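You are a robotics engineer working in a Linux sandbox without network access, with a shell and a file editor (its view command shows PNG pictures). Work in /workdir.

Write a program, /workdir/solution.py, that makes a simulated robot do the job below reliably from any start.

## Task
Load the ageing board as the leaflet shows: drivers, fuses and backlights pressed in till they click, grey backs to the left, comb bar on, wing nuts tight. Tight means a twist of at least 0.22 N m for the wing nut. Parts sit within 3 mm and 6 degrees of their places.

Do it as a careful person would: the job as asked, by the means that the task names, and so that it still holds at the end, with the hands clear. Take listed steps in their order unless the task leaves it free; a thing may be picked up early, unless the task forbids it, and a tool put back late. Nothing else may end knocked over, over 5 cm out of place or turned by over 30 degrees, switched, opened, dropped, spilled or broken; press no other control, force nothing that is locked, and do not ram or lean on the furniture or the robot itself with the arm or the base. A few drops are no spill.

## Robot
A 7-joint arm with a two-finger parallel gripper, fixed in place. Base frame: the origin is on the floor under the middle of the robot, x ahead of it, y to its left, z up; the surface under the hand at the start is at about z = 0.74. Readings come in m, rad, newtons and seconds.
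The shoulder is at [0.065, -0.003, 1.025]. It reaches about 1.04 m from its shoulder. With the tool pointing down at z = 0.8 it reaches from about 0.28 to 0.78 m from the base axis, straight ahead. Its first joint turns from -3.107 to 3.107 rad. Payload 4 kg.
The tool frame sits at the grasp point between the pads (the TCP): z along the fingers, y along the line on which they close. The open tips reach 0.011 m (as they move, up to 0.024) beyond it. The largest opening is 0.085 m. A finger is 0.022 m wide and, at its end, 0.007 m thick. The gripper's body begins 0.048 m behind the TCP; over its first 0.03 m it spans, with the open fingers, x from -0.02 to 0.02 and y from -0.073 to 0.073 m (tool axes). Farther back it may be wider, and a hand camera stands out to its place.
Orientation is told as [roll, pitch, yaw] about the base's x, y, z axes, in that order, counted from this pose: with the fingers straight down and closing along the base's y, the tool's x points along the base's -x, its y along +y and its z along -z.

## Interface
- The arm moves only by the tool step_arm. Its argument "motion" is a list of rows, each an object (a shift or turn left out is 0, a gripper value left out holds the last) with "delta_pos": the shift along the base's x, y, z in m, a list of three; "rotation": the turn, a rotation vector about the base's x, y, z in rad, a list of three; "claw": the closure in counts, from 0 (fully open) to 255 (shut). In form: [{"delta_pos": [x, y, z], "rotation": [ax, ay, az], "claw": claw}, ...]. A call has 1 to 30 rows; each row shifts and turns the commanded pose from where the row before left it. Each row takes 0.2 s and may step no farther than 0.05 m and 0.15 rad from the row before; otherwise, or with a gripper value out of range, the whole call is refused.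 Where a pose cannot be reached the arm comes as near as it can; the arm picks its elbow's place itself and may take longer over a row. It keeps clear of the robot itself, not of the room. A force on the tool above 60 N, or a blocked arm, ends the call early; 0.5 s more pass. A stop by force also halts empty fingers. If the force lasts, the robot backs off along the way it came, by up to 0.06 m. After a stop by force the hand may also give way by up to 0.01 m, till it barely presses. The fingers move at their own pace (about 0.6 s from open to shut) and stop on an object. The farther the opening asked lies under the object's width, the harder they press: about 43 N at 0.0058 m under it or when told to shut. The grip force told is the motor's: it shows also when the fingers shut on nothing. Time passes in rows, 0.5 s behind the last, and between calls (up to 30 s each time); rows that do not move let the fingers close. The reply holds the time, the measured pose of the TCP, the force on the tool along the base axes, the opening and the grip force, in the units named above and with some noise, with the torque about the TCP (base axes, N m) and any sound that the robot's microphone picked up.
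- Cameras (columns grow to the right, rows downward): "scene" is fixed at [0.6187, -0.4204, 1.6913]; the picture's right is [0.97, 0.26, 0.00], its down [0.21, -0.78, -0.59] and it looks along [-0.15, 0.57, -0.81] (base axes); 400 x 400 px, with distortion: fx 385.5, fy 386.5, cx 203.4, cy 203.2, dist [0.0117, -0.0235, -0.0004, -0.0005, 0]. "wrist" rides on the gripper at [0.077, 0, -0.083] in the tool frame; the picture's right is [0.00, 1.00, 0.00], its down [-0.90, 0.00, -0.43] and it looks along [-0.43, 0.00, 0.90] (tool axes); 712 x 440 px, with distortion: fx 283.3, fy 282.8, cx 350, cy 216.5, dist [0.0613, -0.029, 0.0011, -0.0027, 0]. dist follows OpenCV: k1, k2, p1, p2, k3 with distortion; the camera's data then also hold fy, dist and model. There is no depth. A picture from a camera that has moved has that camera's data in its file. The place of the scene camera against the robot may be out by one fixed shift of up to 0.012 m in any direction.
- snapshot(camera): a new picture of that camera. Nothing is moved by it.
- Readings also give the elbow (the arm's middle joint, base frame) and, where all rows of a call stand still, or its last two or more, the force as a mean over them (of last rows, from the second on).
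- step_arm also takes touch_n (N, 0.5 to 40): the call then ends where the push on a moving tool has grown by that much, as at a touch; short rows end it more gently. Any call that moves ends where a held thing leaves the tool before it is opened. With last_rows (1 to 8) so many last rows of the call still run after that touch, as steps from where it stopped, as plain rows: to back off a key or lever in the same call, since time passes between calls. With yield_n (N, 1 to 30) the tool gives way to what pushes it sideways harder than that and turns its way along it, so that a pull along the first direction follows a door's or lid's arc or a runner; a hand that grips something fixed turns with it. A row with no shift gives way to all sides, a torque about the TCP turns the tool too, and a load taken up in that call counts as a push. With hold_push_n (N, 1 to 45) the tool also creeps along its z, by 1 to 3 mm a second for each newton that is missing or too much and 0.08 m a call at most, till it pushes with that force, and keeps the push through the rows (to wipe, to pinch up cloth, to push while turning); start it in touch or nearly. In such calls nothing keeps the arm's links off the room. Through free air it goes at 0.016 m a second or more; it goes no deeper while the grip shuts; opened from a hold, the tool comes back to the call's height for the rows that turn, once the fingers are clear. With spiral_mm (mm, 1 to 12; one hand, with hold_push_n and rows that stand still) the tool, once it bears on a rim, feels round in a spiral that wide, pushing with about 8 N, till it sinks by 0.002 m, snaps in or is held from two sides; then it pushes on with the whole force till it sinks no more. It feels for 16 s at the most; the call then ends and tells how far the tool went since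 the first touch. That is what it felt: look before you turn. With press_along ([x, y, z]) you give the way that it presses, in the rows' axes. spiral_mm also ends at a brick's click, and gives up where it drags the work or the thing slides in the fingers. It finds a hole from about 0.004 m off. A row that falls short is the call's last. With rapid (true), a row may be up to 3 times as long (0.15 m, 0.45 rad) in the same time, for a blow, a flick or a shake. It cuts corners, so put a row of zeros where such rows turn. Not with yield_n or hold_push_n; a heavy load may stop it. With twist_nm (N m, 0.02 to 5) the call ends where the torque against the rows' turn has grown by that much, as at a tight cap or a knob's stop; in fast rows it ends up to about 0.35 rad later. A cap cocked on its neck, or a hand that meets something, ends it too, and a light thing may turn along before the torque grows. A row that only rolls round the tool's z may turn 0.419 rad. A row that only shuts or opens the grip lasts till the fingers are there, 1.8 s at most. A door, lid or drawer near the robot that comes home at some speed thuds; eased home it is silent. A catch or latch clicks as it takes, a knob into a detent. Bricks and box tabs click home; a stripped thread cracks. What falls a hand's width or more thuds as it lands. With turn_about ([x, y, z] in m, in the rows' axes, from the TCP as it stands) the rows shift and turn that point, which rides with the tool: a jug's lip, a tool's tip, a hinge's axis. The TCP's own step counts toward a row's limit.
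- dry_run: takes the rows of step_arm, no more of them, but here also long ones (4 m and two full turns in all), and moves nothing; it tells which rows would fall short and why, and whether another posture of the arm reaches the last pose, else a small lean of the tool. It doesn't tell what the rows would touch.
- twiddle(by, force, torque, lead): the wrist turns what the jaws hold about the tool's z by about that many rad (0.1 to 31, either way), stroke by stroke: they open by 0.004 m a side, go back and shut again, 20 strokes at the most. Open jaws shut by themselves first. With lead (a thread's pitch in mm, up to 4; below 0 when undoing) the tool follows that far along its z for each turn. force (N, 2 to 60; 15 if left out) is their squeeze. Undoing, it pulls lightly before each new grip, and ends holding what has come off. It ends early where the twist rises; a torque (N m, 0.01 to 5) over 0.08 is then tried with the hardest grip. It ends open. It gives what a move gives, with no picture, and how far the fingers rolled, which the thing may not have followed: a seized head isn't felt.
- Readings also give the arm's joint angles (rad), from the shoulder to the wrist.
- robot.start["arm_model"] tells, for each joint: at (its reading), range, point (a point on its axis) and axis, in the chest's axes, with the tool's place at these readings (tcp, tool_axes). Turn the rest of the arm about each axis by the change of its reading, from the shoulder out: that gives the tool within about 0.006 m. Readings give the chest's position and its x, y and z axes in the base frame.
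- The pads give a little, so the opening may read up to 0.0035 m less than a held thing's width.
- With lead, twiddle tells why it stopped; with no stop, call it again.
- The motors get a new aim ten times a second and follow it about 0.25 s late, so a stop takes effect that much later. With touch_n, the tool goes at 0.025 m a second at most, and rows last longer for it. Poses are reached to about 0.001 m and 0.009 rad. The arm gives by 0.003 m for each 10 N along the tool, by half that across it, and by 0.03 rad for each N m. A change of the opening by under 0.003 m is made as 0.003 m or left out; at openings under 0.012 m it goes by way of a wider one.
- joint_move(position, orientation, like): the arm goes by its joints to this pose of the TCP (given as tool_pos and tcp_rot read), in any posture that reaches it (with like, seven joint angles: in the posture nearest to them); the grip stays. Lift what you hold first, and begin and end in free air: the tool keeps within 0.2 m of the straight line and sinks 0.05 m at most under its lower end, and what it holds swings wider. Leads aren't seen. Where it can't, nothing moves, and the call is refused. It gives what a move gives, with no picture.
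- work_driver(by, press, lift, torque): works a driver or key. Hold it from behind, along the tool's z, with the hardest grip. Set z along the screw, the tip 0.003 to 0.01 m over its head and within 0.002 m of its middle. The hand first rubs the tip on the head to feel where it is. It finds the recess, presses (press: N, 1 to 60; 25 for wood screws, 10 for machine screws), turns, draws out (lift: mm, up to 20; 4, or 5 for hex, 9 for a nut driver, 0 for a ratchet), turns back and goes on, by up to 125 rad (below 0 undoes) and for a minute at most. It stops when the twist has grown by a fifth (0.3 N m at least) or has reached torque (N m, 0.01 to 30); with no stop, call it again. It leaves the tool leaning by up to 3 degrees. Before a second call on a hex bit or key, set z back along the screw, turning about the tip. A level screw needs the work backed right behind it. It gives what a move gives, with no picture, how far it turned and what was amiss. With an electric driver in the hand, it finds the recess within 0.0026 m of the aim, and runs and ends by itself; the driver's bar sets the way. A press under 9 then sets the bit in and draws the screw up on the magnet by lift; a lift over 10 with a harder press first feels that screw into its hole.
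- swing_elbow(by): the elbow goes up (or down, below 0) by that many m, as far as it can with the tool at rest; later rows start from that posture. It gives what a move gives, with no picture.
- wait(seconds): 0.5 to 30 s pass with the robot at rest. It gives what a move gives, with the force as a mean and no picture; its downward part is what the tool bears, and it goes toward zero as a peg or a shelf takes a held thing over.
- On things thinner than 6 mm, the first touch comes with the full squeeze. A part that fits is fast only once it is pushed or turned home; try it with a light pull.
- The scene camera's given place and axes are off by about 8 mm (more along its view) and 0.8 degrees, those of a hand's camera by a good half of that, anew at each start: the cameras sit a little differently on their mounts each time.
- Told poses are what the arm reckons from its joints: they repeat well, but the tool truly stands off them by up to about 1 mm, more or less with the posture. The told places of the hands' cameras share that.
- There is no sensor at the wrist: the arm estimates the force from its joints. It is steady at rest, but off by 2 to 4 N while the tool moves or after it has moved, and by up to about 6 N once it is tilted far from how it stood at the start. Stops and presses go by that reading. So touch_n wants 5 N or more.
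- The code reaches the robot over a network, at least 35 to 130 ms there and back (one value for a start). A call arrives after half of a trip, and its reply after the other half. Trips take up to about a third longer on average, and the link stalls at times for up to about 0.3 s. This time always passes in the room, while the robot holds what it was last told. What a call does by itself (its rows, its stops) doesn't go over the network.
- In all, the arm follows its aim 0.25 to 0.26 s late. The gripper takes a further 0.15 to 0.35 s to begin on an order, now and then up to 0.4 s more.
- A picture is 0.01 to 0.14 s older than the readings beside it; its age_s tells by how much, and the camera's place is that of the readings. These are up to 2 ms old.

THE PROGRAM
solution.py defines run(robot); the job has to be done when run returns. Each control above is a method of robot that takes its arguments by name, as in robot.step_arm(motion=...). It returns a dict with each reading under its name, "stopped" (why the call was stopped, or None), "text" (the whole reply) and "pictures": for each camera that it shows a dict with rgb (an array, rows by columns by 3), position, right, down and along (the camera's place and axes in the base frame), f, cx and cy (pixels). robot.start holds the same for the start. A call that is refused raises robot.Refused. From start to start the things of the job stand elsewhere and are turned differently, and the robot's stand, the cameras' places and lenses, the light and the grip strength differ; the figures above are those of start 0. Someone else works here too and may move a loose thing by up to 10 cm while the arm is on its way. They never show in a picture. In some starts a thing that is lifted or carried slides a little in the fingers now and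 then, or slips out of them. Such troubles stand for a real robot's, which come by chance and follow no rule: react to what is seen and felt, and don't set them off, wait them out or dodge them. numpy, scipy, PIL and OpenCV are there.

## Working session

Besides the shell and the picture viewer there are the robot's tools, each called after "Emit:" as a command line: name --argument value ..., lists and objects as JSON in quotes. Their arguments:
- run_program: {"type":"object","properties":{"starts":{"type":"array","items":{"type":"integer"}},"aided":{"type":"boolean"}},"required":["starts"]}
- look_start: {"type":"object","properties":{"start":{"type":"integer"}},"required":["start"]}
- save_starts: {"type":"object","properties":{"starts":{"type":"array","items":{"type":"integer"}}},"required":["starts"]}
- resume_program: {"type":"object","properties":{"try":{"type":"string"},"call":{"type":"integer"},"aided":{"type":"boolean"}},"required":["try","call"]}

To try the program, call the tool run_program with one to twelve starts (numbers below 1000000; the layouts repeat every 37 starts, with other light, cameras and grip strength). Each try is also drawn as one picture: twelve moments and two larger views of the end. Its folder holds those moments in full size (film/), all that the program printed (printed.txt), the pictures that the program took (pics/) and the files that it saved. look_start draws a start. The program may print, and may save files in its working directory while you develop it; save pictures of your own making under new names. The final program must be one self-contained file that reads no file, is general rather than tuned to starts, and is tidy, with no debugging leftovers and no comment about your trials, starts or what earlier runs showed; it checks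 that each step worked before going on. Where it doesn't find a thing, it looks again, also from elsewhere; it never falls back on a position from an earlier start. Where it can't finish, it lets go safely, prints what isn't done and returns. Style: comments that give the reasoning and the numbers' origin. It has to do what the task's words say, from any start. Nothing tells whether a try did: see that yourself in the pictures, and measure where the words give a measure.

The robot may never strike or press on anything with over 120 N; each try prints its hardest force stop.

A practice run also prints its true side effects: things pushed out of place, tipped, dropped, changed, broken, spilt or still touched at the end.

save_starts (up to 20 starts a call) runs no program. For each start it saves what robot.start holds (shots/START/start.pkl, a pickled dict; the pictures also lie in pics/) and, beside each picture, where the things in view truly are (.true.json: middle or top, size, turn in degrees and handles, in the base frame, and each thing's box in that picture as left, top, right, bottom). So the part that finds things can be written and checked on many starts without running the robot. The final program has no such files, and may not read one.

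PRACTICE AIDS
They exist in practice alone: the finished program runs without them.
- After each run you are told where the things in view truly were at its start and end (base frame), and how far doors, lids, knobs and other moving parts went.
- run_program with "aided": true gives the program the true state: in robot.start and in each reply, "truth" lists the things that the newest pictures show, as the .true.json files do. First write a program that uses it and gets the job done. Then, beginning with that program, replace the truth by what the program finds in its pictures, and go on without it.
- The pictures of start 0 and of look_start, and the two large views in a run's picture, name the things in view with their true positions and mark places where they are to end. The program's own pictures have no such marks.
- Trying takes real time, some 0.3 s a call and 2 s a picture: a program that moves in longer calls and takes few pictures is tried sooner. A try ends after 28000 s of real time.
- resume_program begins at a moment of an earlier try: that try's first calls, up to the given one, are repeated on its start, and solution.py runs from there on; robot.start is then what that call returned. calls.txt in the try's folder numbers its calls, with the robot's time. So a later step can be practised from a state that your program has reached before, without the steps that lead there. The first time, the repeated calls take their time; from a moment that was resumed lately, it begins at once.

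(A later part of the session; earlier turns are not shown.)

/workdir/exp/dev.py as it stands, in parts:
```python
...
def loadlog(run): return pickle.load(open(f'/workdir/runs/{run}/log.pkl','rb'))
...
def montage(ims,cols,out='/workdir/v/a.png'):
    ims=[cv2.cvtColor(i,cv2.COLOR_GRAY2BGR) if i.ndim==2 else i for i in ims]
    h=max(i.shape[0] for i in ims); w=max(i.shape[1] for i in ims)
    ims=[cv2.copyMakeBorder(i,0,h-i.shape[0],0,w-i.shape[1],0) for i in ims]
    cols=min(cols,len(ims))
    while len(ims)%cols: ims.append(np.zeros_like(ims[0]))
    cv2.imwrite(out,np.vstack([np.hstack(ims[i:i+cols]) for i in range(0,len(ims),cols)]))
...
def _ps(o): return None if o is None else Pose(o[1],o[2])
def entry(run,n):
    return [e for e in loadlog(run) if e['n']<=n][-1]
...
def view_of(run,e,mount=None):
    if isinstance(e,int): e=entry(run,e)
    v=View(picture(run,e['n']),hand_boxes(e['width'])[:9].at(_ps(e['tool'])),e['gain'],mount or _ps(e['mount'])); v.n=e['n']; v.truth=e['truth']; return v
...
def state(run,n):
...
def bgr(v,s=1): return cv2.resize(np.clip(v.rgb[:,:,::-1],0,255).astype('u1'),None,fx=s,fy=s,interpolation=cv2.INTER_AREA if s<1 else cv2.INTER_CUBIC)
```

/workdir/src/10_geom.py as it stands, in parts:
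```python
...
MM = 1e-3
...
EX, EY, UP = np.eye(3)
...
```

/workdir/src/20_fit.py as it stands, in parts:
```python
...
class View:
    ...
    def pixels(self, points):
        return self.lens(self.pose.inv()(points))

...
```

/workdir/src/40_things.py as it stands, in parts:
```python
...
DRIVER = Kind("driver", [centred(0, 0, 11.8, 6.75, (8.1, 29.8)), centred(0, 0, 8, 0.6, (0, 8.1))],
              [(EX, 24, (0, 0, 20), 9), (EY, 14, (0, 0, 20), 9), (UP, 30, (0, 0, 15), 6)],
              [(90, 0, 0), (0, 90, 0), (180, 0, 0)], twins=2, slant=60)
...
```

Emit:
run_program --starts '[0,1,2,5,6,22]' --aided true

```text
start 0: the program ran to its end; ended at 537 s after 301 calls; force stops 0; side effects: none; picture: runs/022_start0/film.png
truly, at the start (base frame, m): blue comb bar middle [0.437, 0.048, 0.747], turned -55.0 degrees; silver spacer tube middle [0.754, 0.097, 0.785], turned -45.0 degrees; silver spacer tube middle [0.811, 0.04, 0.785], turned -45.0 degrees; white plug-in backlight middle [0.282, 0.453, 0.786], turned -45.0 degrees; white plug-in backlight middle [0.291, 0.551, 0.786], turned -45.0 degrees; white plug-in backlight middle [0.277, 0.353, 0.786], turned -45.0 degrees; green plug-in backlight middle [0.185, 0.445, 0.786], turned -45.0 degrees; green plug-in backlight middle [0.383, 0.459, 0.786], turned -45.0 degrees; green plug-in backlight middle [0.236, 0.499, 0.786], turned -45.0 degrees; orange plug-in backlight middle [0.337, 0.505, 0.786], turned -45.0 degrees; orange plug-in backlight middle [0.33, 0.406, 0.786], turned -45.0 degrees; orange plug-in backlight middle [0.231, 0.399, 0.786], turned -45.0 degrees; green driver block middle [0.571, 0.034, 0.747], turned -110.0 degrees; orange driver block middle [0.818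, -0.12, 0.747], turned 20.0 degrees; white driver block middle [0.709, 0.126, 0.75], turned -110.0 degrees; purple fuse middle [0.668, 0.032, 0.757], turned -45.0 degrees
truly, at the end (base frame, m): blue comb bar middle [0.437, 0.048, 0.747], turned -55.0 degrees; silver spacer tube middle [0.754, 0.097, 0.785], turned -45.0 degrees; silver spacer tube middle [0.811, 0.04, 0.785], turned -45.0 degrees; white plug-in backlight middle [0.282, 0.453, 0.786], turned -45.0 degrees; white plug-in backlight middle [0.291, 0.551, 0.786], turned -45.0 degrees; white plug-in backlight middle [0.277, 0.353, 0.786], turned -45.0 degrees; green plug-in backlight middle [0.185, 0.445, 0.786], turned -45.0 degrees; green plug-in backlight middle [0.383, 0.459, 0.786], turned -45.0 degrees; green plug-in backlight middle [0.236, 0.499, 0.786], turned -45.0 degrees; orange plug-in backlight middle [0.337, 0.505, 0.786], turned -45.0 degrees; orange plug-in backlight middle [0.33, 0.406, 0.786], turned -45.0 degrees; orange plug-in backlight middle [0.231, 0.399, 0.786], turned -45.0 degrees; purple fuse middle [0.707, -0.007, 0.757], turned -45.0 degrees; purple fuse middle [0.746, -0.046, 0.757], turned -45.0 degrees; wing nut middle [0.621, -0.083, 0.748], turned 80.0 degrees; wing nut middle [0.709, -0.083, 0.752], turned 67.0 degrees
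Stopped: the fuse of the green zone was not found.
Not done: fuse of the green zone, fuse of the orange zone, white backlight 1, white backlight 2, white backlight 3, green backlight 1, green backlight 2, green backlight 3, orange backlight 1, orange backlight 2, orange backlight 3, left spacer tube, right spacer tube, comb bar, left wing nut, right wing nut

start 1: the program ran to its end; ended at 1429 s after 719 calls; force stops 0; side effects: none; picture: runs/022_start1/film.png
truly, at the start (base frame, m): blue comb bar middle [0.385, 0.121, 0.747], turned -48.0 degrees; silver spacer tube middle [0.684, 0.168, 0.785], turned -45.0 degrees; silver spacer tube middle [0.74, 0.111, 0.785], turned -45.0 degrees; white plug-in backlight middle [0.211, 0.524, 0.786], turned -45.0 degrees; white plug-in backlight middle [0.22, 0.621, 0.786], turned -45.0 degrees; white plug-in backlight middle [0.206, 0.423, 0.786], turned -45.0 degrees; green plug-in backlight middle [0.114, 0.515, 0.786], turned -45.0 degrees; green plug-in backlight middle [0.312, 0.529, 0.786], turned -45.0 degrees; green plug-in backlight middle [0.165, 0.57, 0.786], turned -45.0 degrees; orange plug-in backlight middle [0.266, 0.575, 0.786], turned -45.0 degrees; orange plug-in backlight middle [0.259, 0.476, 0.786], turned -45.0 degrees; orange plug-in backlight middle [0.16, 0.469, 0.786], turned -45.0 degrees; green driver block middle [0.644, 0.266, 0.747], turned -66.0 degrees; orange driver block middle [0.409, 0.184, 0.747], turned -173.0 degrees; white driver block middle [0.494, 0.113, 0.747], turned -144.0 degrees; purple fuse middle [0.597, 0.102, 0.757], turned -45.0 degrees
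truly, at the end (base frame, m): blue comb bar middle [0.465, 0.324, 0.851], turned -45.0 degrees; silver spacer tube middle [0.366, 0.423, 0.803], turned -20.0 degrees; silver spacer tube middle [0.564, 0.224, 0.803], turned -50.0 degrees; white plug-in backlight middle [0.41, 0.379, 0.806], turned -45.0 degrees; white plug-in backlight middle [0.429, 0.361, 0.806], turned -45.0 degrees; white plug-in backlight middle [0.392, 0.398, 0.806], turned -45.0 degrees; green plug-in backlight middle [0.465, 0.324, 0.806], turned -45.0 degrees; green plug-in backlight middle [0.447, 0.342, 0.806], turned -45.0 degrees; green plug-in backlight middle [0.484, 0.306, 0.806], turned -45.0 degrees; orange plug-in backlight middle [0.539, 0.251, 0.806], turned -45.0 degrees; orange plug-in backlight middle [0.502, 0.287, 0.806], turned -45.0 degrees; orange plug-in backlight middle [0.521, 0.269, 0.806], turned -45.0 degrees; green driver block middle [0.414, 0.296, 0.779], turned -45.0 degrees; orange driver block middle [0.469, 0.241, 0.779], turned -45.0 degrees; white driver block middle [0.359, 0.351, 0.779], turned 135.0 degrees; purple fuse middle [0.384, 0.326, 0.775], turned -45.0 degrees
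The board is loaded.

start 2: the program ran to its end; ended at 235 s after 144 calls; force stops 0; side effects: none; picture: runs/022_start2/film.png
truly, at the start (base frame, m): blue comb bar middle [0.328, -0.122, 0.747], turned 92.0 degrees; silver spacer tube middle [0.552, -0.315, 0.785], turned -90.0 degrees; silver spacer tube middle [0.552, -0.395, 0.785], turned -90.0 degrees; white plug-in backlight middle [0.47, 0.271, 0.786], turned -90.0 degrees; white plug-in backlight middle [0.545, 0.334, 0.786], turned -90.0 degrees; white plug-in backlight middle [0.395, 0.204, 0.786], turned -90.0 degrees; green plug-in backlight middle [0.395, 0.334, 0.786], turned -90.0 degrees; green plug-in backlight middle [0.545, 0.204, 0.786], turned -90.0 degrees; green plug-in backlight middle [0.47, 0.336, 0.786], turned -90.0 degrees; orange plug-in backlight middle [0.545, 0.269, 0.786], turned -90.0 degrees; orange plug-in backlight middle [0.47, 0.204, 0.786], turned -90.0 degrees; orange plug-in backlight middle [0.395, 0.269, 0.786], turned -90.0 degrees; green driver block middle [0.726, -0.416, 0.747], turned -96.0 degrees; orange driver block middle [0.317, -0.383, 0.747], turned 127.0 degrees; white driver block middle [0.406, -0.193, 0.747], turned -127.0 degrees; purple fuse middle [0.445, -0.3, 0.757], turned -90.0 degrees
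truly, at the end (base frame, m): blue comb bar middle [0.328, -0.122, 0.747], turned 92.0 degrees; silver spacer tube middle [0.552, -0.315, 0.785], turned -90.0 degrees; silver spacer tube middle [0.552, -0.395, 0.785], turned -90.0 degrees; white plug-in backlight middle [0.47, 0.271, 0.786], turned -90.0 degrees; white plug-in backlight middle [0.545, 0.334, 0.786], turned -90.0 degrees; white plug-in backlight middle [0.395, 0.204, 0.786], turned -90.0 degrees; green plug-in backlight middle [0.395, 0.334, 0.786], turned -90.0 degrees; green plug-in backlight middle [0.47, 0.336, 0.786], turned -90.0 degrees; orange plug-in backlight middle [0.545, 0.269, 0.786], turned -90.0 degrees; orange plug-in backlight middle [0.47, 0.204, 0.786], turned -90.0 degrees; orange plug-in backlight middle [0.395, 0.269, 0.786], turned -90.0 degrees; green driver block middle [0.726, -0.416, 0.747], turned -96.0 degrees; orange driver block middle [0.317, -0.383, 0.747], turned 127.0 degrees; white driver block middle [0.406, -0.193, 0.747], turned -127.0 degrees; purple fuse middle [0.445, -0.3, 0.757], turned -90.0 degrees; purple fuse middle [0.445, -0.41, 0.757], turned -90.0 degrees
Stopped: the driver cannot be gripped where it lies.
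Not done: white driver, green driver, orange driver, fuse of the white zone, fuse of the green zone, fuse of the orange zone, white backlight 1, white backlight 2, white backlight 3, green backlight 1, green backlight 2, green backlight 3, orange backlight 1, orange backlight 2, orange backlight 3, left spacer tube, right spacer tube, comb bar, left wing nut, right wing nut

start 5: the program ran to its end; ended at 482 s after 278 calls; force stops 0; side effects: none; picture: runs/022_start5/film.png
truly, at the start (base frame, m): blue comb bar middle [0.336, 0.186, 0.747], turned -51.0 degrees; silver spacer tube middle [0.719, 0.132, 0.785], turned -45.0 degrees; silver spacer tube middle [0.776, 0.076, 0.785], turned -45.0 degrees; white plug-in backlight middle [0.247, 0.489, 0.786], turned -45.0 degrees; white plug-in backlight middle [0.255, 0.586, 0.786], turned -45.0 degrees; white plug-in backlight middle [0.241, 0.388, 0.786], turned -45.0 degrees; green plug-in backlight middle [0.149, 0.48, 0.786], turned -45.0 degrees; green plug-in backlight middle [0.347, 0.494, 0.786], turned -45.0 degrees; green plug-in backlight middle [0.201, 0.535, 0.786], turned -45.0 degrees; orange plug-in backlight middle [0.301, 0.54, 0.786], turned -45.0 degrees; orange plug-in backlight middle [0.294, 0.441, 0.786], turned -45.0 degrees; orange plug-in backlight middle [0.195, 0.434, 0.786], turned -45.0 degrees; green driver block middle [0.335, 0.291, 0.747], turned 34.0 degrees; orange driver block middle [0.809, 0.176, 0.747], turned 167.0 degrees; white driver block middle [0.804, -0.032, 0.747], turned -36.0 degrees; purple fuse middle [0.633, 0.067, 0.757], turned -45.0 degrees
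truly, at the end (base frame, m): blue comb bar middle [0.336, 0.186, 0.747], turned -51.0 degrees; silver spacer tube middle [0.719, 0.132, 0.785], turned -45.0 degrees; silver spacer tube middle [0.776, 0.076, 0.785], turned -45.0 degrees; white plug-in backlight middle [0.247, 0.489, 0.786], turned -45.0 degrees; white plug-in backlight middle [0.255, 0.586, 0.786], turned -45.0 degrees; white plug-in backlight middle [0.239, 0.391, 0.786], turned -45.0 degrees; green plug-in backlight middle [0.149, 0.48, 0.786], turned -45.0 degrees; green plug-in backlight middle [0.347, 0.494, 0.786], turned -45.0 degrees; green plug-in backlight middle [0.201, 0.535, 0.786], turned -45.0 degrees; orange plug-in backlight middle [0.301, 0.54, 0.786], turned -45.0 degrees; orange plug-in backlight middle [0.294, 0.441, 0.786], turned -45.0 degrees; orange plug-in backlight middle [0.195, 0.434, 0.786], turned -45.0 degrees; green driver block middle [0.336, 0.371, 0.749], turned 136.0 degrees; orange driver block middle [0.809, 0.176, 0.747], turned 167.0 degrees; white driver block middle [0.394, 0.316, 0.779], turned 135.0 degrees; purple fuse middle [0.633, 0.067, 0.757], turned -45.0 degrees
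Stopped: the driver cannot be gripped where it lies.
Not done: green driver, orange driver, fuse of the white zone, fuse of the green zone, fuse of the orange zone, white backlight 1, white backlight 2, white backlight 3, green backlight 1, green backlight 2, green backlight 3, orange backlight 1, orange backlight 2, orange backlight 3, left spacer tube, right spacer tube, comb bar, left wing nut, right wing nut

start 6: the program ran to its end; ended at 408 s after 223 calls; force stops 0; side effects: none; picture: runs/022_start6/film.png
truly, at the start (base frame, m): blue comb bar middle [0.344, -0.072, 0.747], turned -74.0 degrees; silver spacer tube middle [0.552, -0.365, 0.785], turned -90.0 degrees; silver spacer tube middle [0.552, -0.445, 0.785], turned -90.0 degrees; white plug-in backlight middle [0.47, 0.221, 0.786], turned -90.0 degrees; white plug-in backlight middle [0.545, 0.284, 0.786], turned -90.0 degrees; white plug-in backlight middle [0.395, 0.154, 0.786], turned -90.0 degrees; green plug-in backlight middle [0.395, 0.284, 0.786], turned -90.0 degrees; green plug-in backlight middle [0.545, 0.154, 0.786], turned -90.0 degrees; green plug-in backlight middle [0.47, 0.286, 0.786], turned -90.0 degrees; orange plug-in backlight middle [0.545, 0.219, 0.786], turned -90.0 degrees; orange plug-in backlight middle [0.47, 0.154, 0.786], turned -90.0 degrees; orange plug-in backlight middle [0.395, 0.219, 0.786], turned -90.0 degrees; green driver block middle [0.506, -0.323, 0.751], turned -161.0 degrees; orange driver block middle [0.609, -0.234, 0.747], turned -172.0 degrees; white driver block middle [0.287, -0.398, 0.747], turned 8.0 degrees; purple fuse middle [0.445, -0.35, 0.757], turned -90.0 degrees
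truly, at the end (base frame, m): blue comb bar middle [0.344, -0.072, 0.747], turned -74.0 degrees; silver spacer tube middle [0.552, -0.365, 0.785], turned -86.0 degrees; silver spacer tube middle [0.552, -0.445, 0.785], turned -90.0 degrees; white plug-in backlight middle [0.47, 0.221, 0.786], turned -90.0 degrees; white plug-in backlight middle [0.545, 0.284, 0.786], turned -90.0 degrees; white plug-in backlight middle [0.395, 0.154, 0.786], turned -90.0 degrees; green plug-in backlight middle [0.395, 0.284, 0.786], turned -90.0 degrees; green plug-in backlight middle [0.545, 0.154, 0.786], turned -90.0 degrees; green plug-in backlight middle [0.47, 0.286, 0.786], turned -90.0 degrees; orange plug-in backlight middle [0.545, 0.219, 0.786], turned -90.0 degrees; orange plug-in backlight middle [0.47, 0.154, 0.786], turned -90.0 degrees; orange plug-in backlight middle [0.395, 0.219, 0.786], turned -90.0 degrees; green driver block middle [0.516, -0.347, 0.751], turned -58.0 degrees; orange driver block middle [0.609, -0.234, 0.747], turned -172.0 degrees; white driver block middle [0.452, -0.005, 0.779], turned -90.0 degrees; purple fuse middle [0.445, -0.35, 0.757], turned -90.0 degrees
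Stopped: the driver cannot be gripped where it lies.
Not done: green driver, orange driver, fuse of the white zone, fuse of the green zone, fuse of the orange zone, white backlight 1, white backlight 2, white backlight 3, green backlight 1, green backlight 2, green backlight 3, orange backlight 1, orange backlight 2, orange backlight 3, left spacer tube, right spacer tube, comb bar, left wing nut, right wing nut

start 22: the program ran to its end; ended at 625 s after 361 calls; force stops 0; side effects: none; picture: runs/022_start22/film.png
truly, at the start (base frame, m): blue comb bar middle [0.355, -0.121, 0.747], turned -95.0 degrees; silver spacer tube middle [0.552, -0.415, 0.785], turned -90.0 degrees; silver spacer tube middle [0.552, -0.495, 0.785], turned -90.0 degrees; white plug-in backlight middle [0.47, 0.171, 0.786], turned -90.0 degrees; white plug-in backlight middle [0.545, 0.234, 0.786], turned -90.0 degrees; white plug-in backlight middle [0.395, 0.104, 0.786], turned -90.0 degrees; green plug-in backlight middle [0.395, 0.234, 0.786], turned -90.0 degrees; green plug-in backlight middle [0.545, 0.104, 0.786], turned -90.0 degrees; green plug-in backlight middle [0.47, 0.236, 0.786], turned -90.0 degrees; orange plug-in backlight middle [0.545, 0.169, 0.786], turned -90.0 degrees; orange plug-in backlight middle [0.47, 0.104, 0.786], turned -90.0 degrees; orange plug-in backlight middle [0.395, 0.169, 0.786], turned -90.0 degrees; green driver block middle [0.46, -0.556, 0.749], turned -173.0 degrees; orange driver block middle [0.531, -0.607, 0.747], turned 80.0 degrees; white driver block middle [0.599, -0.187, 0.747], turned 27.0 degrees; purple fuse middle [0.445, -0.4, 0.757], turned -90.0 degrees
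truly, at the end (base frame, m): blue comb bar middle [0.355, -0.121, 0.747], turned -95.0 degrees; silver spacer tube middle [0.552, -0.415, 0.785], turned -90.0 degrees; silver spacer tube middle [0.552, -0.495, 0.785], turned -90.0 degrees; white plug-in backlight middle [0.47, 0.171, 0.786], turned -90.0 degrees; white plug-in backlight middle [0.545, 0.234, 0.786], turned -90.0 degrees; white plug-in backlight middle [0.395, 0.104, 0.786], turned -90.0 degrees; green plug-in backlight middle [0.395, 0.234, 0.786], turned -90.0 degrees; green plug-in backlight middle [0.545, 0.104, 0.786], turned -90.0 degrees; green plug-in backlight middle [0.47, 0.236, 0.786], turned -90.0 degrees; orange plug-in backlight middle [0.545, 0.169, 0.786], turned -90.0 degrees; orange plug-in backlight middle [0.47, 0.104, 0.786], turned -90.0 degrees; orange plug-in backlight middle [0.395, 0.169, 0.786], turned -90.0 degrees; green driver block middle [0.452, -0.133, 0.779], turned -89.0 degrees; orange driver block middle [0.452, -0.211, 0.779], turned -90.0 degrees; white driver block middle [0.452, -0.055, 0.779], turned -90.0 degrees; purple fuse middle [0.452, -0.091, 0.775], turned -90.0 degrees
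Stopped: there is no clear way for the hand.
Not done: fuse of the green zone, fuse of the orange zone, white backlight 1, white backlight 2, white backlight 3, green backlight 1, green backlight 2, green backlight 3, orange backlight 1, orange backlight 2, orange backlight 3, left spacer tube, right spacer tube, comb bar, left wing nut, right wing nut
```

View /workdir/runs/022_start1/film.png

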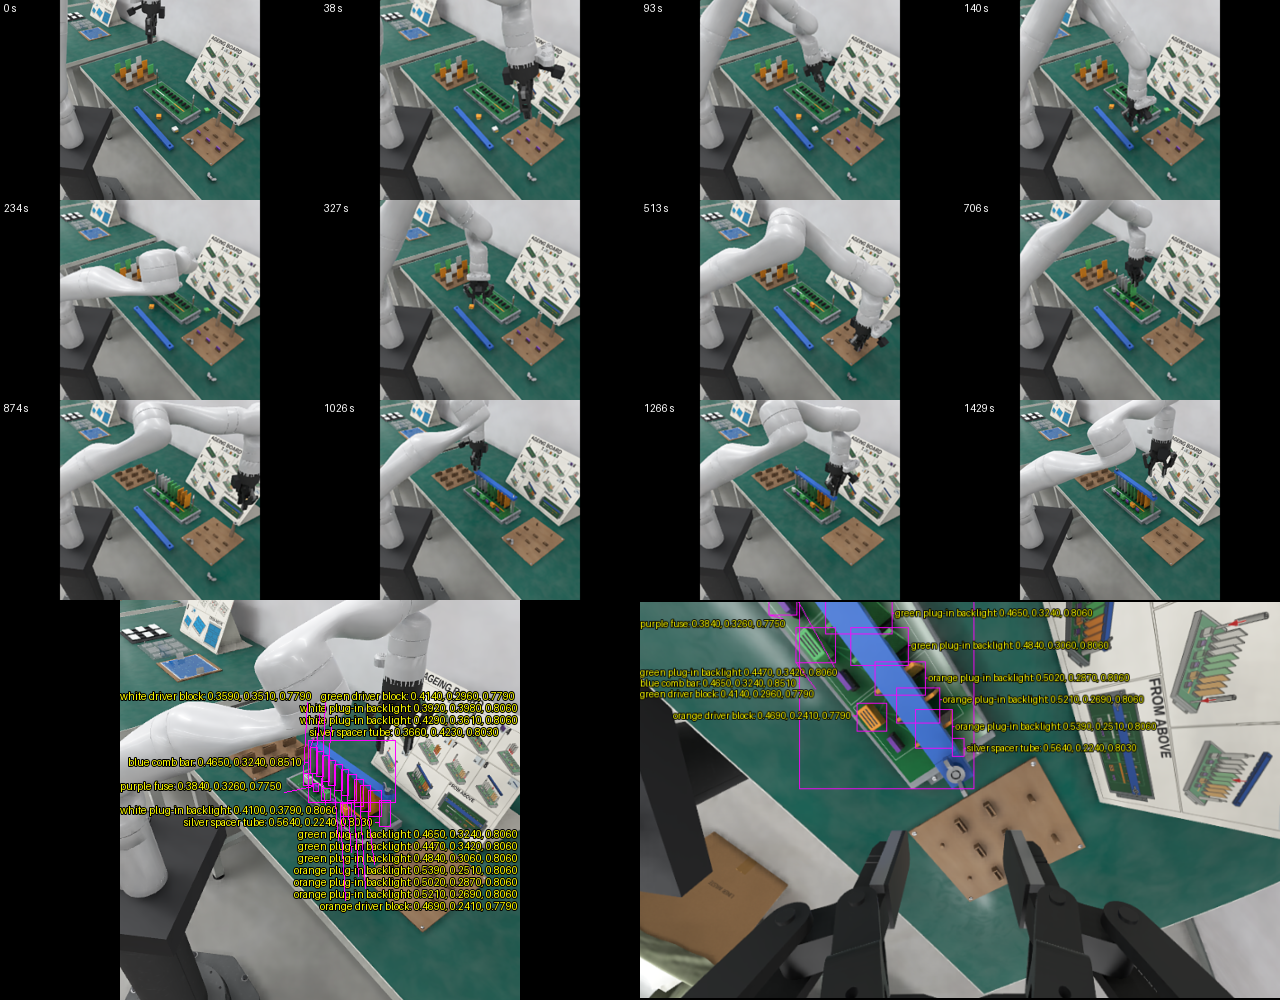

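```bash
cd /workdir; cat > ev.sh <<'E'
#!/bin/sh
# ev.sh run from-pattern [width]: events only
sed -n "/$2/,\$p" /workdir/runs/$1/log.txt | grep -v "^    #" | sed 's/ ([0-9].[0-9]s)//; s/  */ /g' | cut -c1-${3:-170}
E
chmod +x ev.sh; ./ev.sh 022_start0 "== fuse of the green" | head -20; echo; ./ev.sh 022_start2 "SURVEY" | head -34
```

```text
== fuse of the green zone
 plan fuse w=5 open=15 pick yaw -45 lean -0 -> HOME yaw -66 lean 0 at [510. 201. 764.] tilt 0 hand [-0. -0. 34.4]
 refit #228 fuse share 0.28 moved [ 0.8 1. -0. ] rot [-2.8 2.7 -0.1] TRUTH purple fu d=[-253.7 259.4 17.7] tilt 2/4 yaw -45.0
 !! Job.pick: Trouble('the fuse is not where it was')
 recovered likely [707.9 -5.4 747.3] [-44.9 0. -0. ]
 examine for purple fuse at [708. -5. 757.]
 revisit fuse -> None
 examine for purple fuse at [705. -12. 744.]
 !! Job.load: Trouble('the fuse of the green zone was not found')
END cpu 31

SURVEY ['[306.2 -12.6 -16.2] [-0.1 -0.1 -0.1]', '[-321.1 -20.7 -17.2] [ 0.1 -0.1 -0.1]', '[-36.5 144. -21.4] [-3.6 -0.1 -0. ]'] specks 808 cards ['w', 'o', 'g', 'o', 'w',
 examine for blue comb bar at [ 327. -117. 740.]
 match #42 blue comb bar n=530 score 0.89 [ 328.9 -121.1 739.4] [92.3 0.4 -0.5] TRUTH blue comb d=[-0.9 -0.9 0.6] tilt 0/1 yaw 92.0
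 examine for orange driver at [ 319. -385. 740.]
 match #48 orange driver n=47 score 0.81 [ 304.5 -394.5 747.1] [127. 0.7 90.1] TRUTH orange dr d=[ 0.6 2.5 -0.1] tilt 90/90 yaw 127.0
 match #48 white driver n=6 score 0.46 [ 306.1 -396.5 747.2] [126.9 3.6 89.9] TRUTH orange dr d=[-1. 4.6 -0.2] tilt 90/90 yaw 127.0
 match #48 white wing nut n=6 score 0.27 [ 321. -398.8 749.5] [-165.4 5. 112.1] 
 examine for green driver at [ 727. -421. 740.]
 match #54 green driver n=37 score 0.79 [ 740.6 -419.8 747. ] [-96.5 0.3 92.5] TRUTH green dri d=[0.2 2.1 0.6] tilt 90/92 yaw -96.0
 match #54 white driver n=6 score 0.24 [ 740.4 -416.3 745.7] [85.2 -2.6 -6.2] TRUTH green dri d=[-12.7 0.9 -13.5] tilt 90/7 yaw -96.0
 match #54 white wing nut n=6 score 0.26 [ 735.9 -419.2 735.6] [134.3 -9.5 5.4] 
 examine for white driver at [ 403. -194. 740.]
 match #64 white driver n=43 score 0.88 [ 418.7 -202.9 747.9] [-127.6 -0. 91.6] TRUTH white dri d=[-0.9 0.8 -0.5] tilt 90/92 yaw -127.0
 match #64 white wing nut n=43 score 0.27 [ 399.3 -202.7 746.3] [142.7 5.6 87.7] 
 examine for white wing nut at [ 309. -461. 740.]
 match #70 white wing nut n=31 score 0.66 [ 315.3 -450. 748.8] [-29.4 1.8 89.5] 
 examine for white wing nut at [ 407. -662. 740.]
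 examine for white wing nut at [ 400. -335. 745.]
 match #82 white wing nut n=10 score 0.79 [ 398. -335.8 744.3] [-95.9 -0.8 -0. ] 
== white driver
 !! Planner.plan: Trouble('the driver cannot be gripped where it lies')
 recovered likely [ 418.7 -202.9 747.9] [-127.6 -0. 91.6]
 revisit driver -> [ 418.6 -202.9 747.6] [-127.5 0.5 91.8]
 !! Planner.plan: Trouble('the driver cannot be gripped where it lies')
 recovered likely [ 418.6 -202.9 747.6] [-127.5 0.5 91.8]
 revisit driver -> [ 418.7 -202.8 747.6] [-127.5 -0.3 91.5]
 !! Planner.plan: Trouble('the driver cannot be gripped where it lies')
 recovered likely [ 418.7 -202.8 747.6] [-127.5 -0.3 91.5]
 revisit driver -> [ 418.7 -202.7 747.6] [-127.3 -0.6 91.4]
 !! Planner.plan: Trouble('the driver cannot be gripped where it lies')
 recovered likely [ 418.7 -202.7 747.6] [-127.3 -0.6 91.4]
 revisit driver -> [ 418.7 -202.4 747.8] [-127.3 -0.7 91.5]
 !! Planner.plan: Trouble('the driver cannot be gripped where it lies')
 recovered likely [ 418.7 -202.4 747.8] [-127.3 -0.7 91.5]
```

```bash
cd /workdir && ./ev.sh 022_start5 "== white driver" | grep -v "recovered\|Planner.plan" | head -24; echo; ./ev.sh 022_start6 "== green driver" | grep -v "recovered\|Planner.plan"| head -8; echo;  ./ev.sh 022_start22 "== fuse of the green" | head -12; cat > exp/t19.py <<'E'
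exec(open('/workdir/exp/dev.py').read())
ims=[]
for run in ('022_start2','022_start5','022_start6'):
    L=loadlog(run); v=view_of(run,L[-2]['n']); j=state(run,L[-2]['n']); im=bgr(v)
    for p in v.pixels(j.bench.specks+7*MM*UP).astype(int):
        if 0<=p[0]<712 and 0<=p[1]<440: cv2.circle(im,tuple(p),1,(0,0,255),-1)
    ims.append(im)
ims.append(bgr(view_of('022_start0',228)))
montage(ims,2)
E
python exp/t19.py
```

```text
== white driver
 plan driver w=24 open=34 pick yaw 57 lean 20 -> stage yaw 0 lean 18 at [ 0. 595. 746.] tilt 90 hand [ 0. 20.7 20.3]
 refit #78 driver share 0.88 moved [0.2 0.3 0.2] rot [-0. 0. 0.1] TRUTH white dri d=[-0.5 -0.7 -0. ] tilt 90/92 yaw -36.0
 in_hand #87 foot d(tool)=[ 0.1 -0.2 0.9] rot [-0.1 -0.1 0.1] shares [0.78 0.86] TRUTH white dri d=[ 0.4 -1.1 -0.9] tilt 90/90 yaw 0.0
 revisit driver -> [ 1.1 595.1 747.3] [ 0.3 -0.7 90.5]
 plan driver w=30 open=40 pick yaw -91 lean 60 -> stage yaw -59 lean -31 at [ -7. 593. 751.] tilt 90 hand [-14.9 15.6 15. ]
 refit #101 driver share 0.99 moved [-0.2 0. 0. ] rot [-0. 0. -0.2] TRUTH white dri d=[ 0. -0.3 -0.2] tilt 90/91 yaw 0.0
 in_hand #107 foot d(tool)=[-0.3 0.1 0.1] rot [ 0.1 -0.5 -0. ] shares [0.83 0.81] TRUTH white dri d=[-0.3 -0.1 0. ] tilt 90/90 yaw -147.0
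 revisit driver -> [ -8.3 592.9 752. ] [28.8 89.7 88. ]
 plan driver w=14 open=24 pick yaw 32 lean 50 -> HOME yaw -82 lean -40 at [394. 316. 763.] tilt 0 hand [-15.2 0. 31.7]
 refit #119 driver share 0.63 moved [-0. -0.5 0.1] rot [ 0. -0. 0.1] TRUTH white dri d=[ 0.7 0.4 -0.1] tilt 90/90 yaw -59.0
 in_hand #128 foot d(tool)=[0.3 0.1 0.4] rot [-0. 0. 0.] shares [0.52 0.66] TRUTH white dri d=[ 0.3 -0.1 -2.6] tilt 1/0 yaw 135.0
 board_near #128 d=[-0.1 0.1 0.3]
 line_up tool home [404.3 306. 795.6]
 seat white driver False d=[ 0.6 -0.4 2.6]
 in_hand #139 foot d(tool)=[10.5 0.2 -5. ] rot [0.1 7.4 0.1] shares [0.47 0.68] TRUTH white dri d=[-6.1 6.2 -0. ] tilt 1/7 yaw 135.0
 board_near #139 d=[-0. 0.1 0.5]
 line_up tool home [399.7 310.9 797.9]
 seat white driver False d=[ 1.7 -1.6 0.9]
 in_hand #152 foot d(tool)=[-13.6 -0.2 4.6] rot [ -0.2 -12.4 -0. ] shares [0.36 0.73] TRUTH white dri d=[ 0.7 -0.9 0.6] tilt 13/12 yaw 135.0
 board_near #152 d=[ 0.2 -0.1 0.5]
 line_up tool home [404.1 306.1 794.8]
 seat white driver True d=[-0.3 0.5 -0.1]
 refit #161 driver share 0.83 moved [-0.7 0.4 0.3] rot [0.1 0.1 0. ] TRUTH white dri d=[ 0.9 -0.7 0.6] tilt 0/0 yaw 135.0

== green driver
 plan driver w=24 open=34 pick yaw -39 lean 5 -> stage yaw -0 lean 4 at [ 429. -592. 747.] tilt 90 hand [-0. 20.4 19.6]
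 refit #152 driver share 0.98 moved [0. 0.1 0. ] rot [0.1 0. 0. ] TRUTH green dri d=[-0.2 -0.3 0.5] tilt 90/91 yaw -161.0
 !! Mover.go: Trouble('a move was stopped: stopped in row 4: the held thing left the tool; the commanded pose is now the measured one')
 !! Job.set_down: Trouble('a move was stopped: stopped in row 4: the held thing left the tool; the commanded pose is now the measured one')
 examine for green driver at [ 494. -406. 751.]
 revisit driver -> None
 examine for green driver at [ 514. -344. 745.]

== fuse of the green zone
 plan fuse w=5 open=15 pick yaw -44 lean 0 -> HOME yaw -69 lean 0 at [ 452. -169. 764.] tilt 0 hand [-0. 0. 34.4]
 refit #250 fuse share 0.83 moved [-1.9 -0.5 -0.1] rot [-0. -3.2 0.2] TRUTH purple fu d=[ 1.4 0.4 -0.6] tilt 8/3 yaw -90.0
 !! Job.pick: Trouble('a move was stopped: stopped in row 5: the held thing left the tool; the commanded pose is now the measured one')
 recovered likely [ 444.4 -455. 744.7] [-89.8 0. 3.1]
 revisit fuse -> [ 443.9 -454.7 744.7] [-88.6 3.4 -1.3]
 plan fuse w=5 open=15 pick yaw -43 lean -5 -> HOME yaw -70 lean -2 at [ 452. -169. 764.] tilt 0 hand [-1.2 -0. 36.9]
 refit #267 fuse share 0.33 moved [0.6 1.9 0.1] rot [-0. 0. 0.] TRUTH purple fu d=[ 6.3 -1.6 3.2] tilt 44/4 yaw -90.0
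 !! Job.pick: Trouble('the fuse is not where it was')
 recovered likely [ 443.9 -454.7 744.7] [-88.6 3.4 -1.3]
 revisit fuse -> [ 444. -454.8 744.5] [-88.6 3.2 -1.2]
 plan fuse w=5 open=15 pick yaw -43 lean 0 -> HOME yaw -70 lean 3 at [ 452. -169. 764.] tilt 0 hand [-1.2 -0. 37.4]
```

View /workdir/v/a.png

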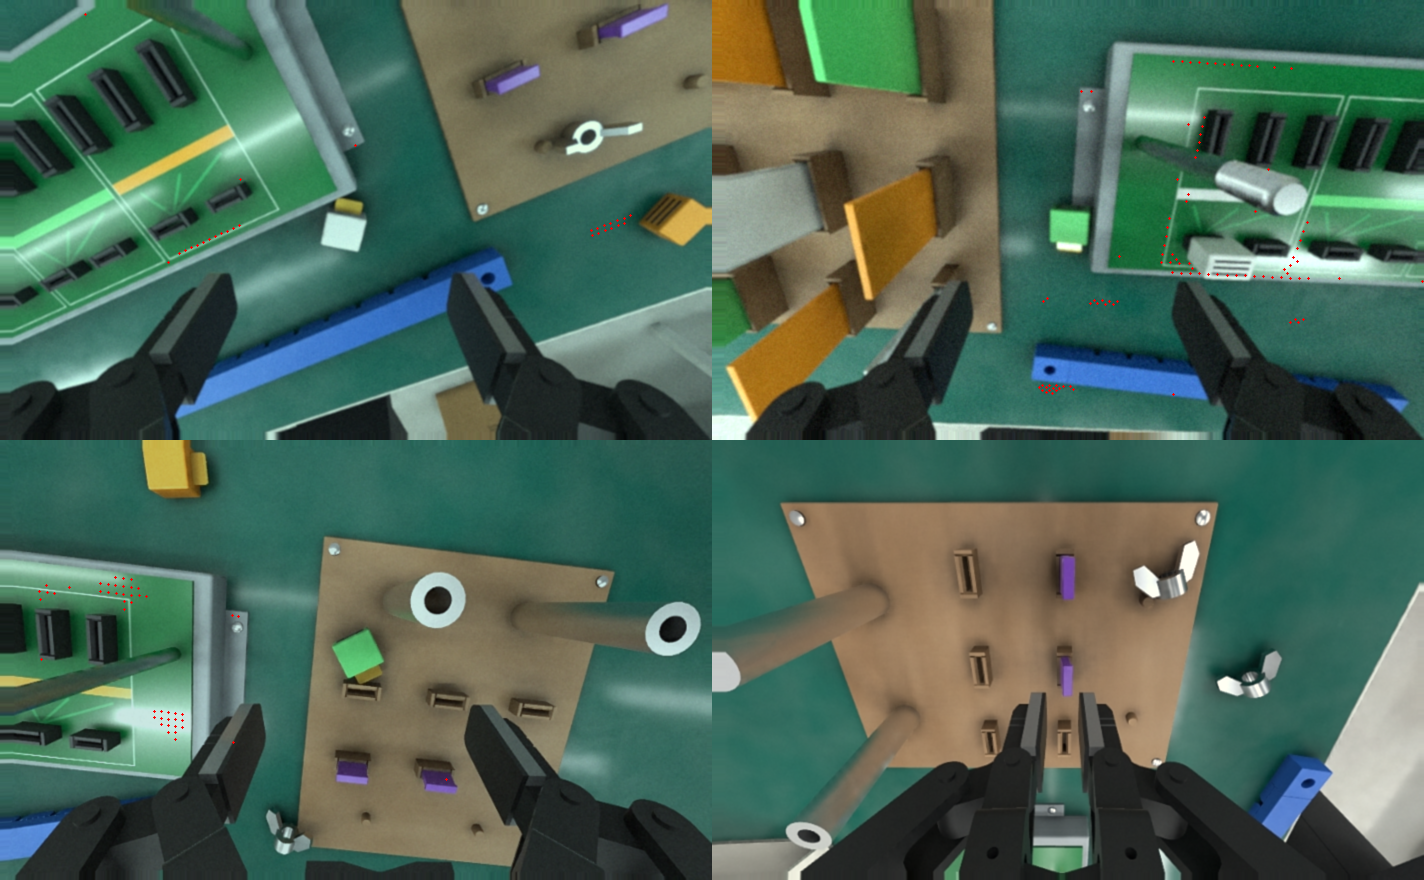

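```bash
cd /workdir && cat > mv.sh <<'E'
#!/bin/sh
# mv.sh run from to: all lines between two call numbers
sed -n "/^    #$2 /,/^    #$3 /p" /workdir/runs/$1/log.txt | grep -v picture | sed 's/ er=\[[^]]*\]//; s/ ([0-9].[0-9]s)//; s/  */ /g; s/hold_push_n/push/; s/; the commanded pose is now the measured one//' | cut -c1-${4:-200}
E
chmod +x mv.sh; ./mv.sh 022_start5 129 158 | grep -v "^ #[0-9]* [0-9]* t=.*[0-9] $"; ./ev.sh 022_start22 "== fuse of the green" | tail -n +13 | cut -c1-150 | head -20; for s in 0 1 6 22; do ./ev.sh 022_start$s "== " | grep "seat\|!!" | awk '{printf "%s; ", $0}' | sed 's/seat//g; s/backlight/bl/g; s/True//g; s/ of the//g; s/  */ /g' | cut -c1-900; echo; done
```

```text
 line_up tool home [404.3 306. 795.6]
 #130 3{'touch_n': 8} t=248 p=[404.5 306.1 799.9] e=[0.2 0. 4.3] F=[2.8 2.4 0.7] Tz=0.6 w=13.9 ['touch']
 #131 5{'push': 20} t=250 p=[404.5 306.2 799.3] e=[ 0.2 0.1 -0.6] F=[ 1.66 -1.25 17.14] Tz=0.52 w=13.9 
 #132 5{'push': 30} t=251 p=[404.9 305.6 798.2] e=[ 0.6 -0.5 6.8] F=[ 0.4 -4.52 28.12] Tz=0.57 w=13.9 ['heard: snap']
 seat white driver False d=[ 0.6 -0.4 2.6]
 #135 5 t=256 p=[404.4 306.1 814.6] e=[ 0.1 0. -1. ] F=[ 2.59 1.92 -0.82] Tz=0.29 w=13.9 ['heard: pop']
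 in_hand #139 foot d(tool)=[10.5 0.2 -5. ] rot [0.1 7.4 0.1] shares [0.47 0.68] TRUTH white dri d=[-6.1 6.2 -0. ] tilt 1/7 yaw 135.0
 board_near #139 d=[-0. 0.1 0.5]
 line_up tool home [399.7 310.9 797.9]
 #141 3{'touch_n': 8} t=263 p=[399.8 310.8 804.6] e=[ 0.2 -0.1 6.7] F=[ 2.9 1.9 -0.2] Tz=0.5 w=13.9 ['touch']
 #142 5{'push': 20} t=264 p=[400.2 310.5 804.3] e=[ 0.6 -0.4 -0.3] F=[ 1.35 -2.86 16.88] Tz=0.5 w=13.9 
 #143 5{'push': 30} t=266 p=[400.3 310.3 804.2] e=[ 0.7 -0.6 7.7] F=[ 0.34 -5.73 28.51] Tz=0.55 w=13.9 
 #144 5{'push': 38} t=267 p=[400.5 310.2 804. ] e=[ 0.9 -0.7 12.9] F=[-0.19 -6.87 36.57] Tz=0.56 w=13.9 
 #145 5{'push': 45} t=269 p=[401.4 309.3 798.8] e=[ 1.8 -1.6 11.6] F=[ 0.63 -7.7 40.53] Tz=0.71 w=13.9 
 seat white driver False d=[ 1.7 -1.6 0.9]
 in_hand #152 foot d(tool)=[-13.6 -0.2 4.6] rot [ -0.2 -12.4 -0. ] shares [0.36 0.73] TRUTH white dri d=[ 0.7 -0.9 0.6] tilt 13/12 yaw 135.0
 board_near #152 d=[ 0.2 -0.1 0.5]
 line_up tool home [404.1 306.1 794.8]
 #154 4{'touch_n': 8} t=280 p=[403.8 306.8 795.9] e=[-0.5 0.6 1.1] F=[1. 0.8 3. ] Tz=0.23 w=13.9 
 #155 5{'push': 20} t=282 p=[403.9 306.8 795.5] e=[-0.4 0.6 0.7] F=[-0.57 -2.13 17.41] Tz=0.26 w=13.9 
 #156 5{'push': 30} t=284 p=[403.8 306.6 794.7] e=[-0.5 0.4 7.2] F=[-3.33 -4.02 28.25] Tz=0.35 w=13.9 ['heard: snap']
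 seat white driver True d=[-0.3 0.5 -0.1]
 refit #280 fuse share 0.52 moved [-0.5 -1.7 -0. ] rot [ 0. -0. -0.1] TRUTH purple fu d=[7.3 2. 3.6] tilt 44/3 yaw -90.0
 !! Job.pick: Trouble('something keeps the fingers off the fuse')
 recovered likely [ 443.5 -456.4 744.4] [-88.7 3.2 -1.2]
 examine for purple fuse at [ 444. -457. 754.]
 match #287 purple fuse n=5 score 0.60 [ 455.1 -452.9 743.2] [93. -5.5 3.3] TRUTH purple fu d=[-4.8 -1.2 4.8] tilt 43/6 yaw -90.0
 revisit fuse -> [ 455.1 -452.9 743.2] [93. -5.5 3.3]
 plan fuse w=5 open=15 pick yaw -42 lean 0 -> HOME yaw -70 lean 6 at [ 452. -169. 764.] tilt 0 hand [ 2.1 0. 37.3]
 refit #297 fuse share 0.51 moved [1. 0.5 0. ] rot [-0. 0. -0.2] TRUTH purple fu d=[-5.7 -1.7 4.8] tilt 43/6 yaw -90.0
 !! Job.pick: Trouble('the fuse is not in the fingers as it should be')
 in_hand #306 foot d(tool)=[-0.7 0.3 0.4] rot [-0. -0.1 0. ] shares [0.46 0.7 ] TRUTH purple fu d=[-0.6 -2.5 2.2] tilt 15/6 yaw -87.0
 recovered likely [ 456.1 -452.4 743.2] [92.8 -5.5 3.3]
 examine for purple fuse at [ 457. -453. 753.]
 match #315 purple fuse n=11 score 0.93 [ 449.3 -456.9 745.3] [92.1 -1.4 86.9] TRUTH purple fu d=[0.7 0.6 0.2] tilt 87/87 yaw -88.0
 revisit fuse -> [ 449.3 -456.9 745.3] [92.1 -1.4 86.9]
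 !! Planner.plan: Trouble('the fuse cannot be gripped where it lies')
 recovered likely [ 449.3 -456.9 745.3] [92.1 -1.4 86.9]
 revisit fuse -> [ 449.2 -457.1 745.4] [92.1 -1.5 87.1]
 plan fuse w=19 open=29 pick yaw 47 lean -0 -> stage yaw 89 lean -3 at [ 312. -486. 742.] tilt 90 hand [ 0. 24.1 15.7]
 refit #332 fuse share 0.96 moved [-0. -0. -0.] rot [-0. 0. -0.2] TRUTH purple fu d=[0.8 0.7 0.1] tilt 87/87 yaw -88.0
 in_hand #338 foot d(tool)=[-0.4 -0.1 0.2] rot [-0. 0.3 -0. ] shares [0.55 0.48] TRUTH purple fu d=[0.7 0.9 0.5] tilt 90/90 yaw -56.0
 white driver d=[-0.2 0. 0.1]; green driver d=[-0.1 -0.5 -0.3]; orange driver d=[-0. -0.5 -0.5]; fuse white zone d=[ 0.4 -0.4 0.4]; !! Job.pick: Trouble('the fuse is not where it was'); !! Job.load: Trouble('the fuse green zone was not found'); 

 white driver d=[-0.3 -0.2 0.1]; green driver d=[-0.6 -0.3 -0.2]; !! Job.pick: Trouble('the driver is not where it was'); orange driver d=[-0.4 -0.1 -0.4]; fuse white zone d=[ 1.2 -0. 0.3]; fuse green zone d=[ 0.3 -0.5 1.3]; fuse orange zone d=[1.4 0.2 0.1]; white bl 1 d=[-0.4 0.6 0. ]; white bl 2 d=[-0.1 0.3 0.2]; white bl 3 d=[0.4 0.6 0.3]; green bl 1 d=[0.4 0.7 0.6]; green bl 2 d=[0.2 0.6 0.3]; green bl 3 d=[0.4 0.4 0.5]; orange bl 1 d=[0.3 0.8 0.5]; orange bl 2 d=[0.7 0.6 0.2]; orange bl 3 d=[-0.3 -0.1 0.2]; left spacer tube d=[-0.1 0.2 1.4]; right spacer tube d=[ 0.1 -0.4 1.3]; comb bar d=[-0.1 -0.2 0. ]; left wing nut d=[ 0.3 -0.1 0.1]; right wing nut d=[-0.2 -0.6 -0.7]; 

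 white driver d=[-0.2 0.3 0.3]; !! Mover.go: Trouble('a move was stopped: stopped in row 4: the held thing left the tool; the commanded pose is now the measured one'); !! Job.set_down: Trouble('a move was stopped: stopped in row 4: the held thing left the tool; the commanded pose is now the measured one'); !! Planner.plan: Trouble('the driver cannot be gripped where it lies'); !! Planner.plan: Trouble('the driver cannot be gripped where it lies'); !! Planner.plan: Trouble('the driver cannot be gripped where it lies'); !! Planner.plan: Trouble('the driver cannot be gripped where it lies'); !! Planner.plan: Trouble('the driver cannot be gripped where it lies'); !! Planner.plan: Trouble('the driver cannot be gripped where it lies'); !! Planner.plan: Trouble('the driver cannot be gripped where it lies'); !! Planner.plan: Trouble('the driver cannot be gripped where it lies'); !! Job.load: Tro

 white driver d=[-0. -0.4 0.5]; green driver d=[-0.6 0.2 -0.1]; !! Mover.go: Trouble('a move was stopped: stopped in row 20: the held thing left the tool; the commanded pose is now the measured one'); !! Job.set_down: Trouble('a move was stopped: stopped in row 20: the held thing left the tool; the commanded pose is now the measured one'); orange driver d=[-0.5 -0.2 -0.3]; fuse white zone d=[-0. -0.6 1.1]; !! Job.pick: Trouble('a move was stopped: stopped in row 5: the held thing left the tool; the commanded pose is now the measured one'); !! Job.pick: Trouble('the fuse is not where it was'); !! Job.pick: Trouble('something keeps the fingers off the fuse'); !! Job.pick: Trouble('the fuse is not in the fingers as it should be'); !! Planner.plan: Trouble('the fuse cannot be gripped where it lies'); !! Mover.go: Trouble('there is no clear way for the hand'); !! Eyes.revisit: Trouble('there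 
```

```bash
cd /workdir && ./ev.sh 022_start22 "== fuse of the green" | tail -n +33 | cut -c1-170 | head; ./mv.sh 022_start22 352 361 | cut -c1-150; ./ev.sh 022_start22 "== orange driver" | head -12 | cut -c1-170; cat > exp/t19.py <<'E'
exec(open('/workdir/exp/dev.py').read())
def crop(v,p,r=45,s=4):
    c=(v.pixels(np.asarray(p))).astype(int); im=cv2.copyMakeBorder(bgr(v),r,r,r,r,0); c=np.clip(c,0,[711,439])
    return cv2.resize(im[c[1]:c[1]+2*r,c[0]:c[0]+2*r],None,fx=s,fy=s,interpolation=cv2.INTER_CUBIC)
ims=[]
for n in (128,139,152):
    v=view_of('022_start5',n); e=entry('022_start5',n); ims.append(crop(v,(_ps(e['tool'])@_ps(e['held'][1]))(DRIVER.middle),60,3))
ims.append(crop(view_of('022_start0',228),[.707,-.007,.757]))
L=[e['n'] for e in loadlog('022_start22')]; k=L.index(287)
for n in L[k:k+3]+[280]: ims.append(crop(view_of('022_start22',n),[.450,-.455,.757]))
montage(ims,4)
E
python exp/t19.py
```

```text
 revisit fuse -> [ 311.8 -485.1 741.3] [125.3 -1.7 84.4]
 plan fuse w=19 open=29 pick yaw -89 lean -5 -> stage yaw 0 lean 1 at [ 325. -589. 742.] tilt 90 hand [ 0. 23.4 16.6]
 refit #350 fuse share 0.65 moved [ 0.2 -0.2 -0. ] rot [ 0. -0. -0.] TRUTH purple fu d=[-0.1 0.6 -0.2] tilt 87/84 yaw -56.0
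 in_hand #356 foot d(tool)=[-2.9 -0.1 1.3] rot [ 0. 16.7 -0. ] shares [0.46 0.77] TRUTH purple fu d=[ 1.3 -2.2 5. ] tilt 93/107 yaw 28.0
 !! Mover.go: Trouble('there is no clear way for the hand')
 !! Eyes.revisit: Trouble('there is no clear way for the hand')
 !! Job.load: Trouble('there is no clear way for the hand')
END cpu 38
 #352 7{'touch_n': 12} t=603 p=[ 324. -477.4 765.7] e=[-0.1 0.3 -0.5] F=[-1.8 0.9 -0.4] Tz=-0.01 w=28.9 
 #353 2 t=604 p=[ 324. -478.1 766.5] e=[-0.1 -0.4 0.3] F=[-2.68 0.79 -0.77] Tz=0.05 w=19.4 
 #354 7 t=606 p=[ 323.8 -478.1 805.5] e=[-0.3 -0.4 -0.7] F=[-2.06 2.17 -2.22] Tz=-0.11 w=19.4 
 #355 16 t=610 p=[ 316.8 -574.3 800.9] e=[-0.1 0.1 -0.1] F=[-0.91 1.52 -0.87] Tz=-0.03 w=19.4 
 in_hand #356 foot d(tool)=[-2.9 -0.1 1.3] rot [ 0. 16.7 -0. ] shares [0.46 0.77] TRUTH purple fu d=[ 1.3 -2.2 5. ] tilt 93/107 yaw 28.0
 #357 5 t=612 p=[ 321.9 -583.5 797.9] e=[-0.1 0.3 -0.3] F=[-2.71 1.29 0.08] Tz=-0.02 w=19.4 
 #358 8{'touch_n': 7} t=615 p=[ 322.3 -583.4 766.6] e=[0.3 0.3 0.4] F=[0.1 0.5 0.3] Tz=0.09 w=19.4 
 #359 2 t=616 p=[ 322.2 -583.3 765.7] e=[ 0.2 0.4 -0.5] F=[-0.1 0.57 -0.1 ] Tz=-0.04 w=29.3 
 #360 6 t=618 p=[ 322.3 -583.5 801.4] e=[0.3 0.2 0.2] F=[-1.27 0.28 -1.97] Tz=0.05 w=29.3 
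 !! Mover.go: Trouble('there is no clear way for the hand')
 !! Eyes.revisit: Trouble('there is no clear way for the hand')
 !! Job.load: Trouble('there is no clear way for the hand')
 #361 7 t=624 p=[ 321.2 -581.5 871. ] e=[ -0.9 2.2 -118.8] F=[-0.3 1.8 -2.2] Tz=0.15 w=29.3 ['out of reach, approached as far as the arm can: row 2 (r
== orange driver
 plan driver w=24 open=34 pick yaw 39 lean 25 -> stage yaw -90 lean 24 at [389. 430. 747.] tilt 90 hand [ 0. 20.7 18.6]
 refit #185 driver share 0.84 moved [-0.2 0.1 0.2] rot [ 0. 0.1 -0. ] TRUTH orange dr d=[0.6 0.1 0.1] tilt 90/89 yaw 80.0
 !! Mover.go: Trouble('a move was stopped: stopped in row 20: the held thing left the tool; the commanded pose is now the measured one')
 !! Job.set_down: Trouble('a move was stopped: stopped in row 20: the held thing left the tool; the commanded pose is now the measured one')
 recovered likely [398.9 422.9 746.9] [47.6 -0.2 90.5]
 examine for orange driver at [410. 413. 747.]
 revisit driver -> None
 examine for orange driver at [444. 386. 740.]
 match #202 orange driver n=45 score 0.93 [431.1 395.8 746.5] [51.4 -0. 89.5] TRUTH orange dr d=[0.2 0.5 0.3] tilt 90/90 yaw 51.0
 plan driver w=24 open=34 pick yaw 102 lean 50 -> HOME yaw 24 lean -40 at [ 452. -211. 763.] tilt 0 hand [ 0. 18.1 31.6]
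 refit #208 driver share 0.85 moved [0.1 0. 0.2] rot [0. 0. 0.] TRUTH orange dr d=[0.1 0.4 0.2] tilt 90/90 yaw 51.0
```

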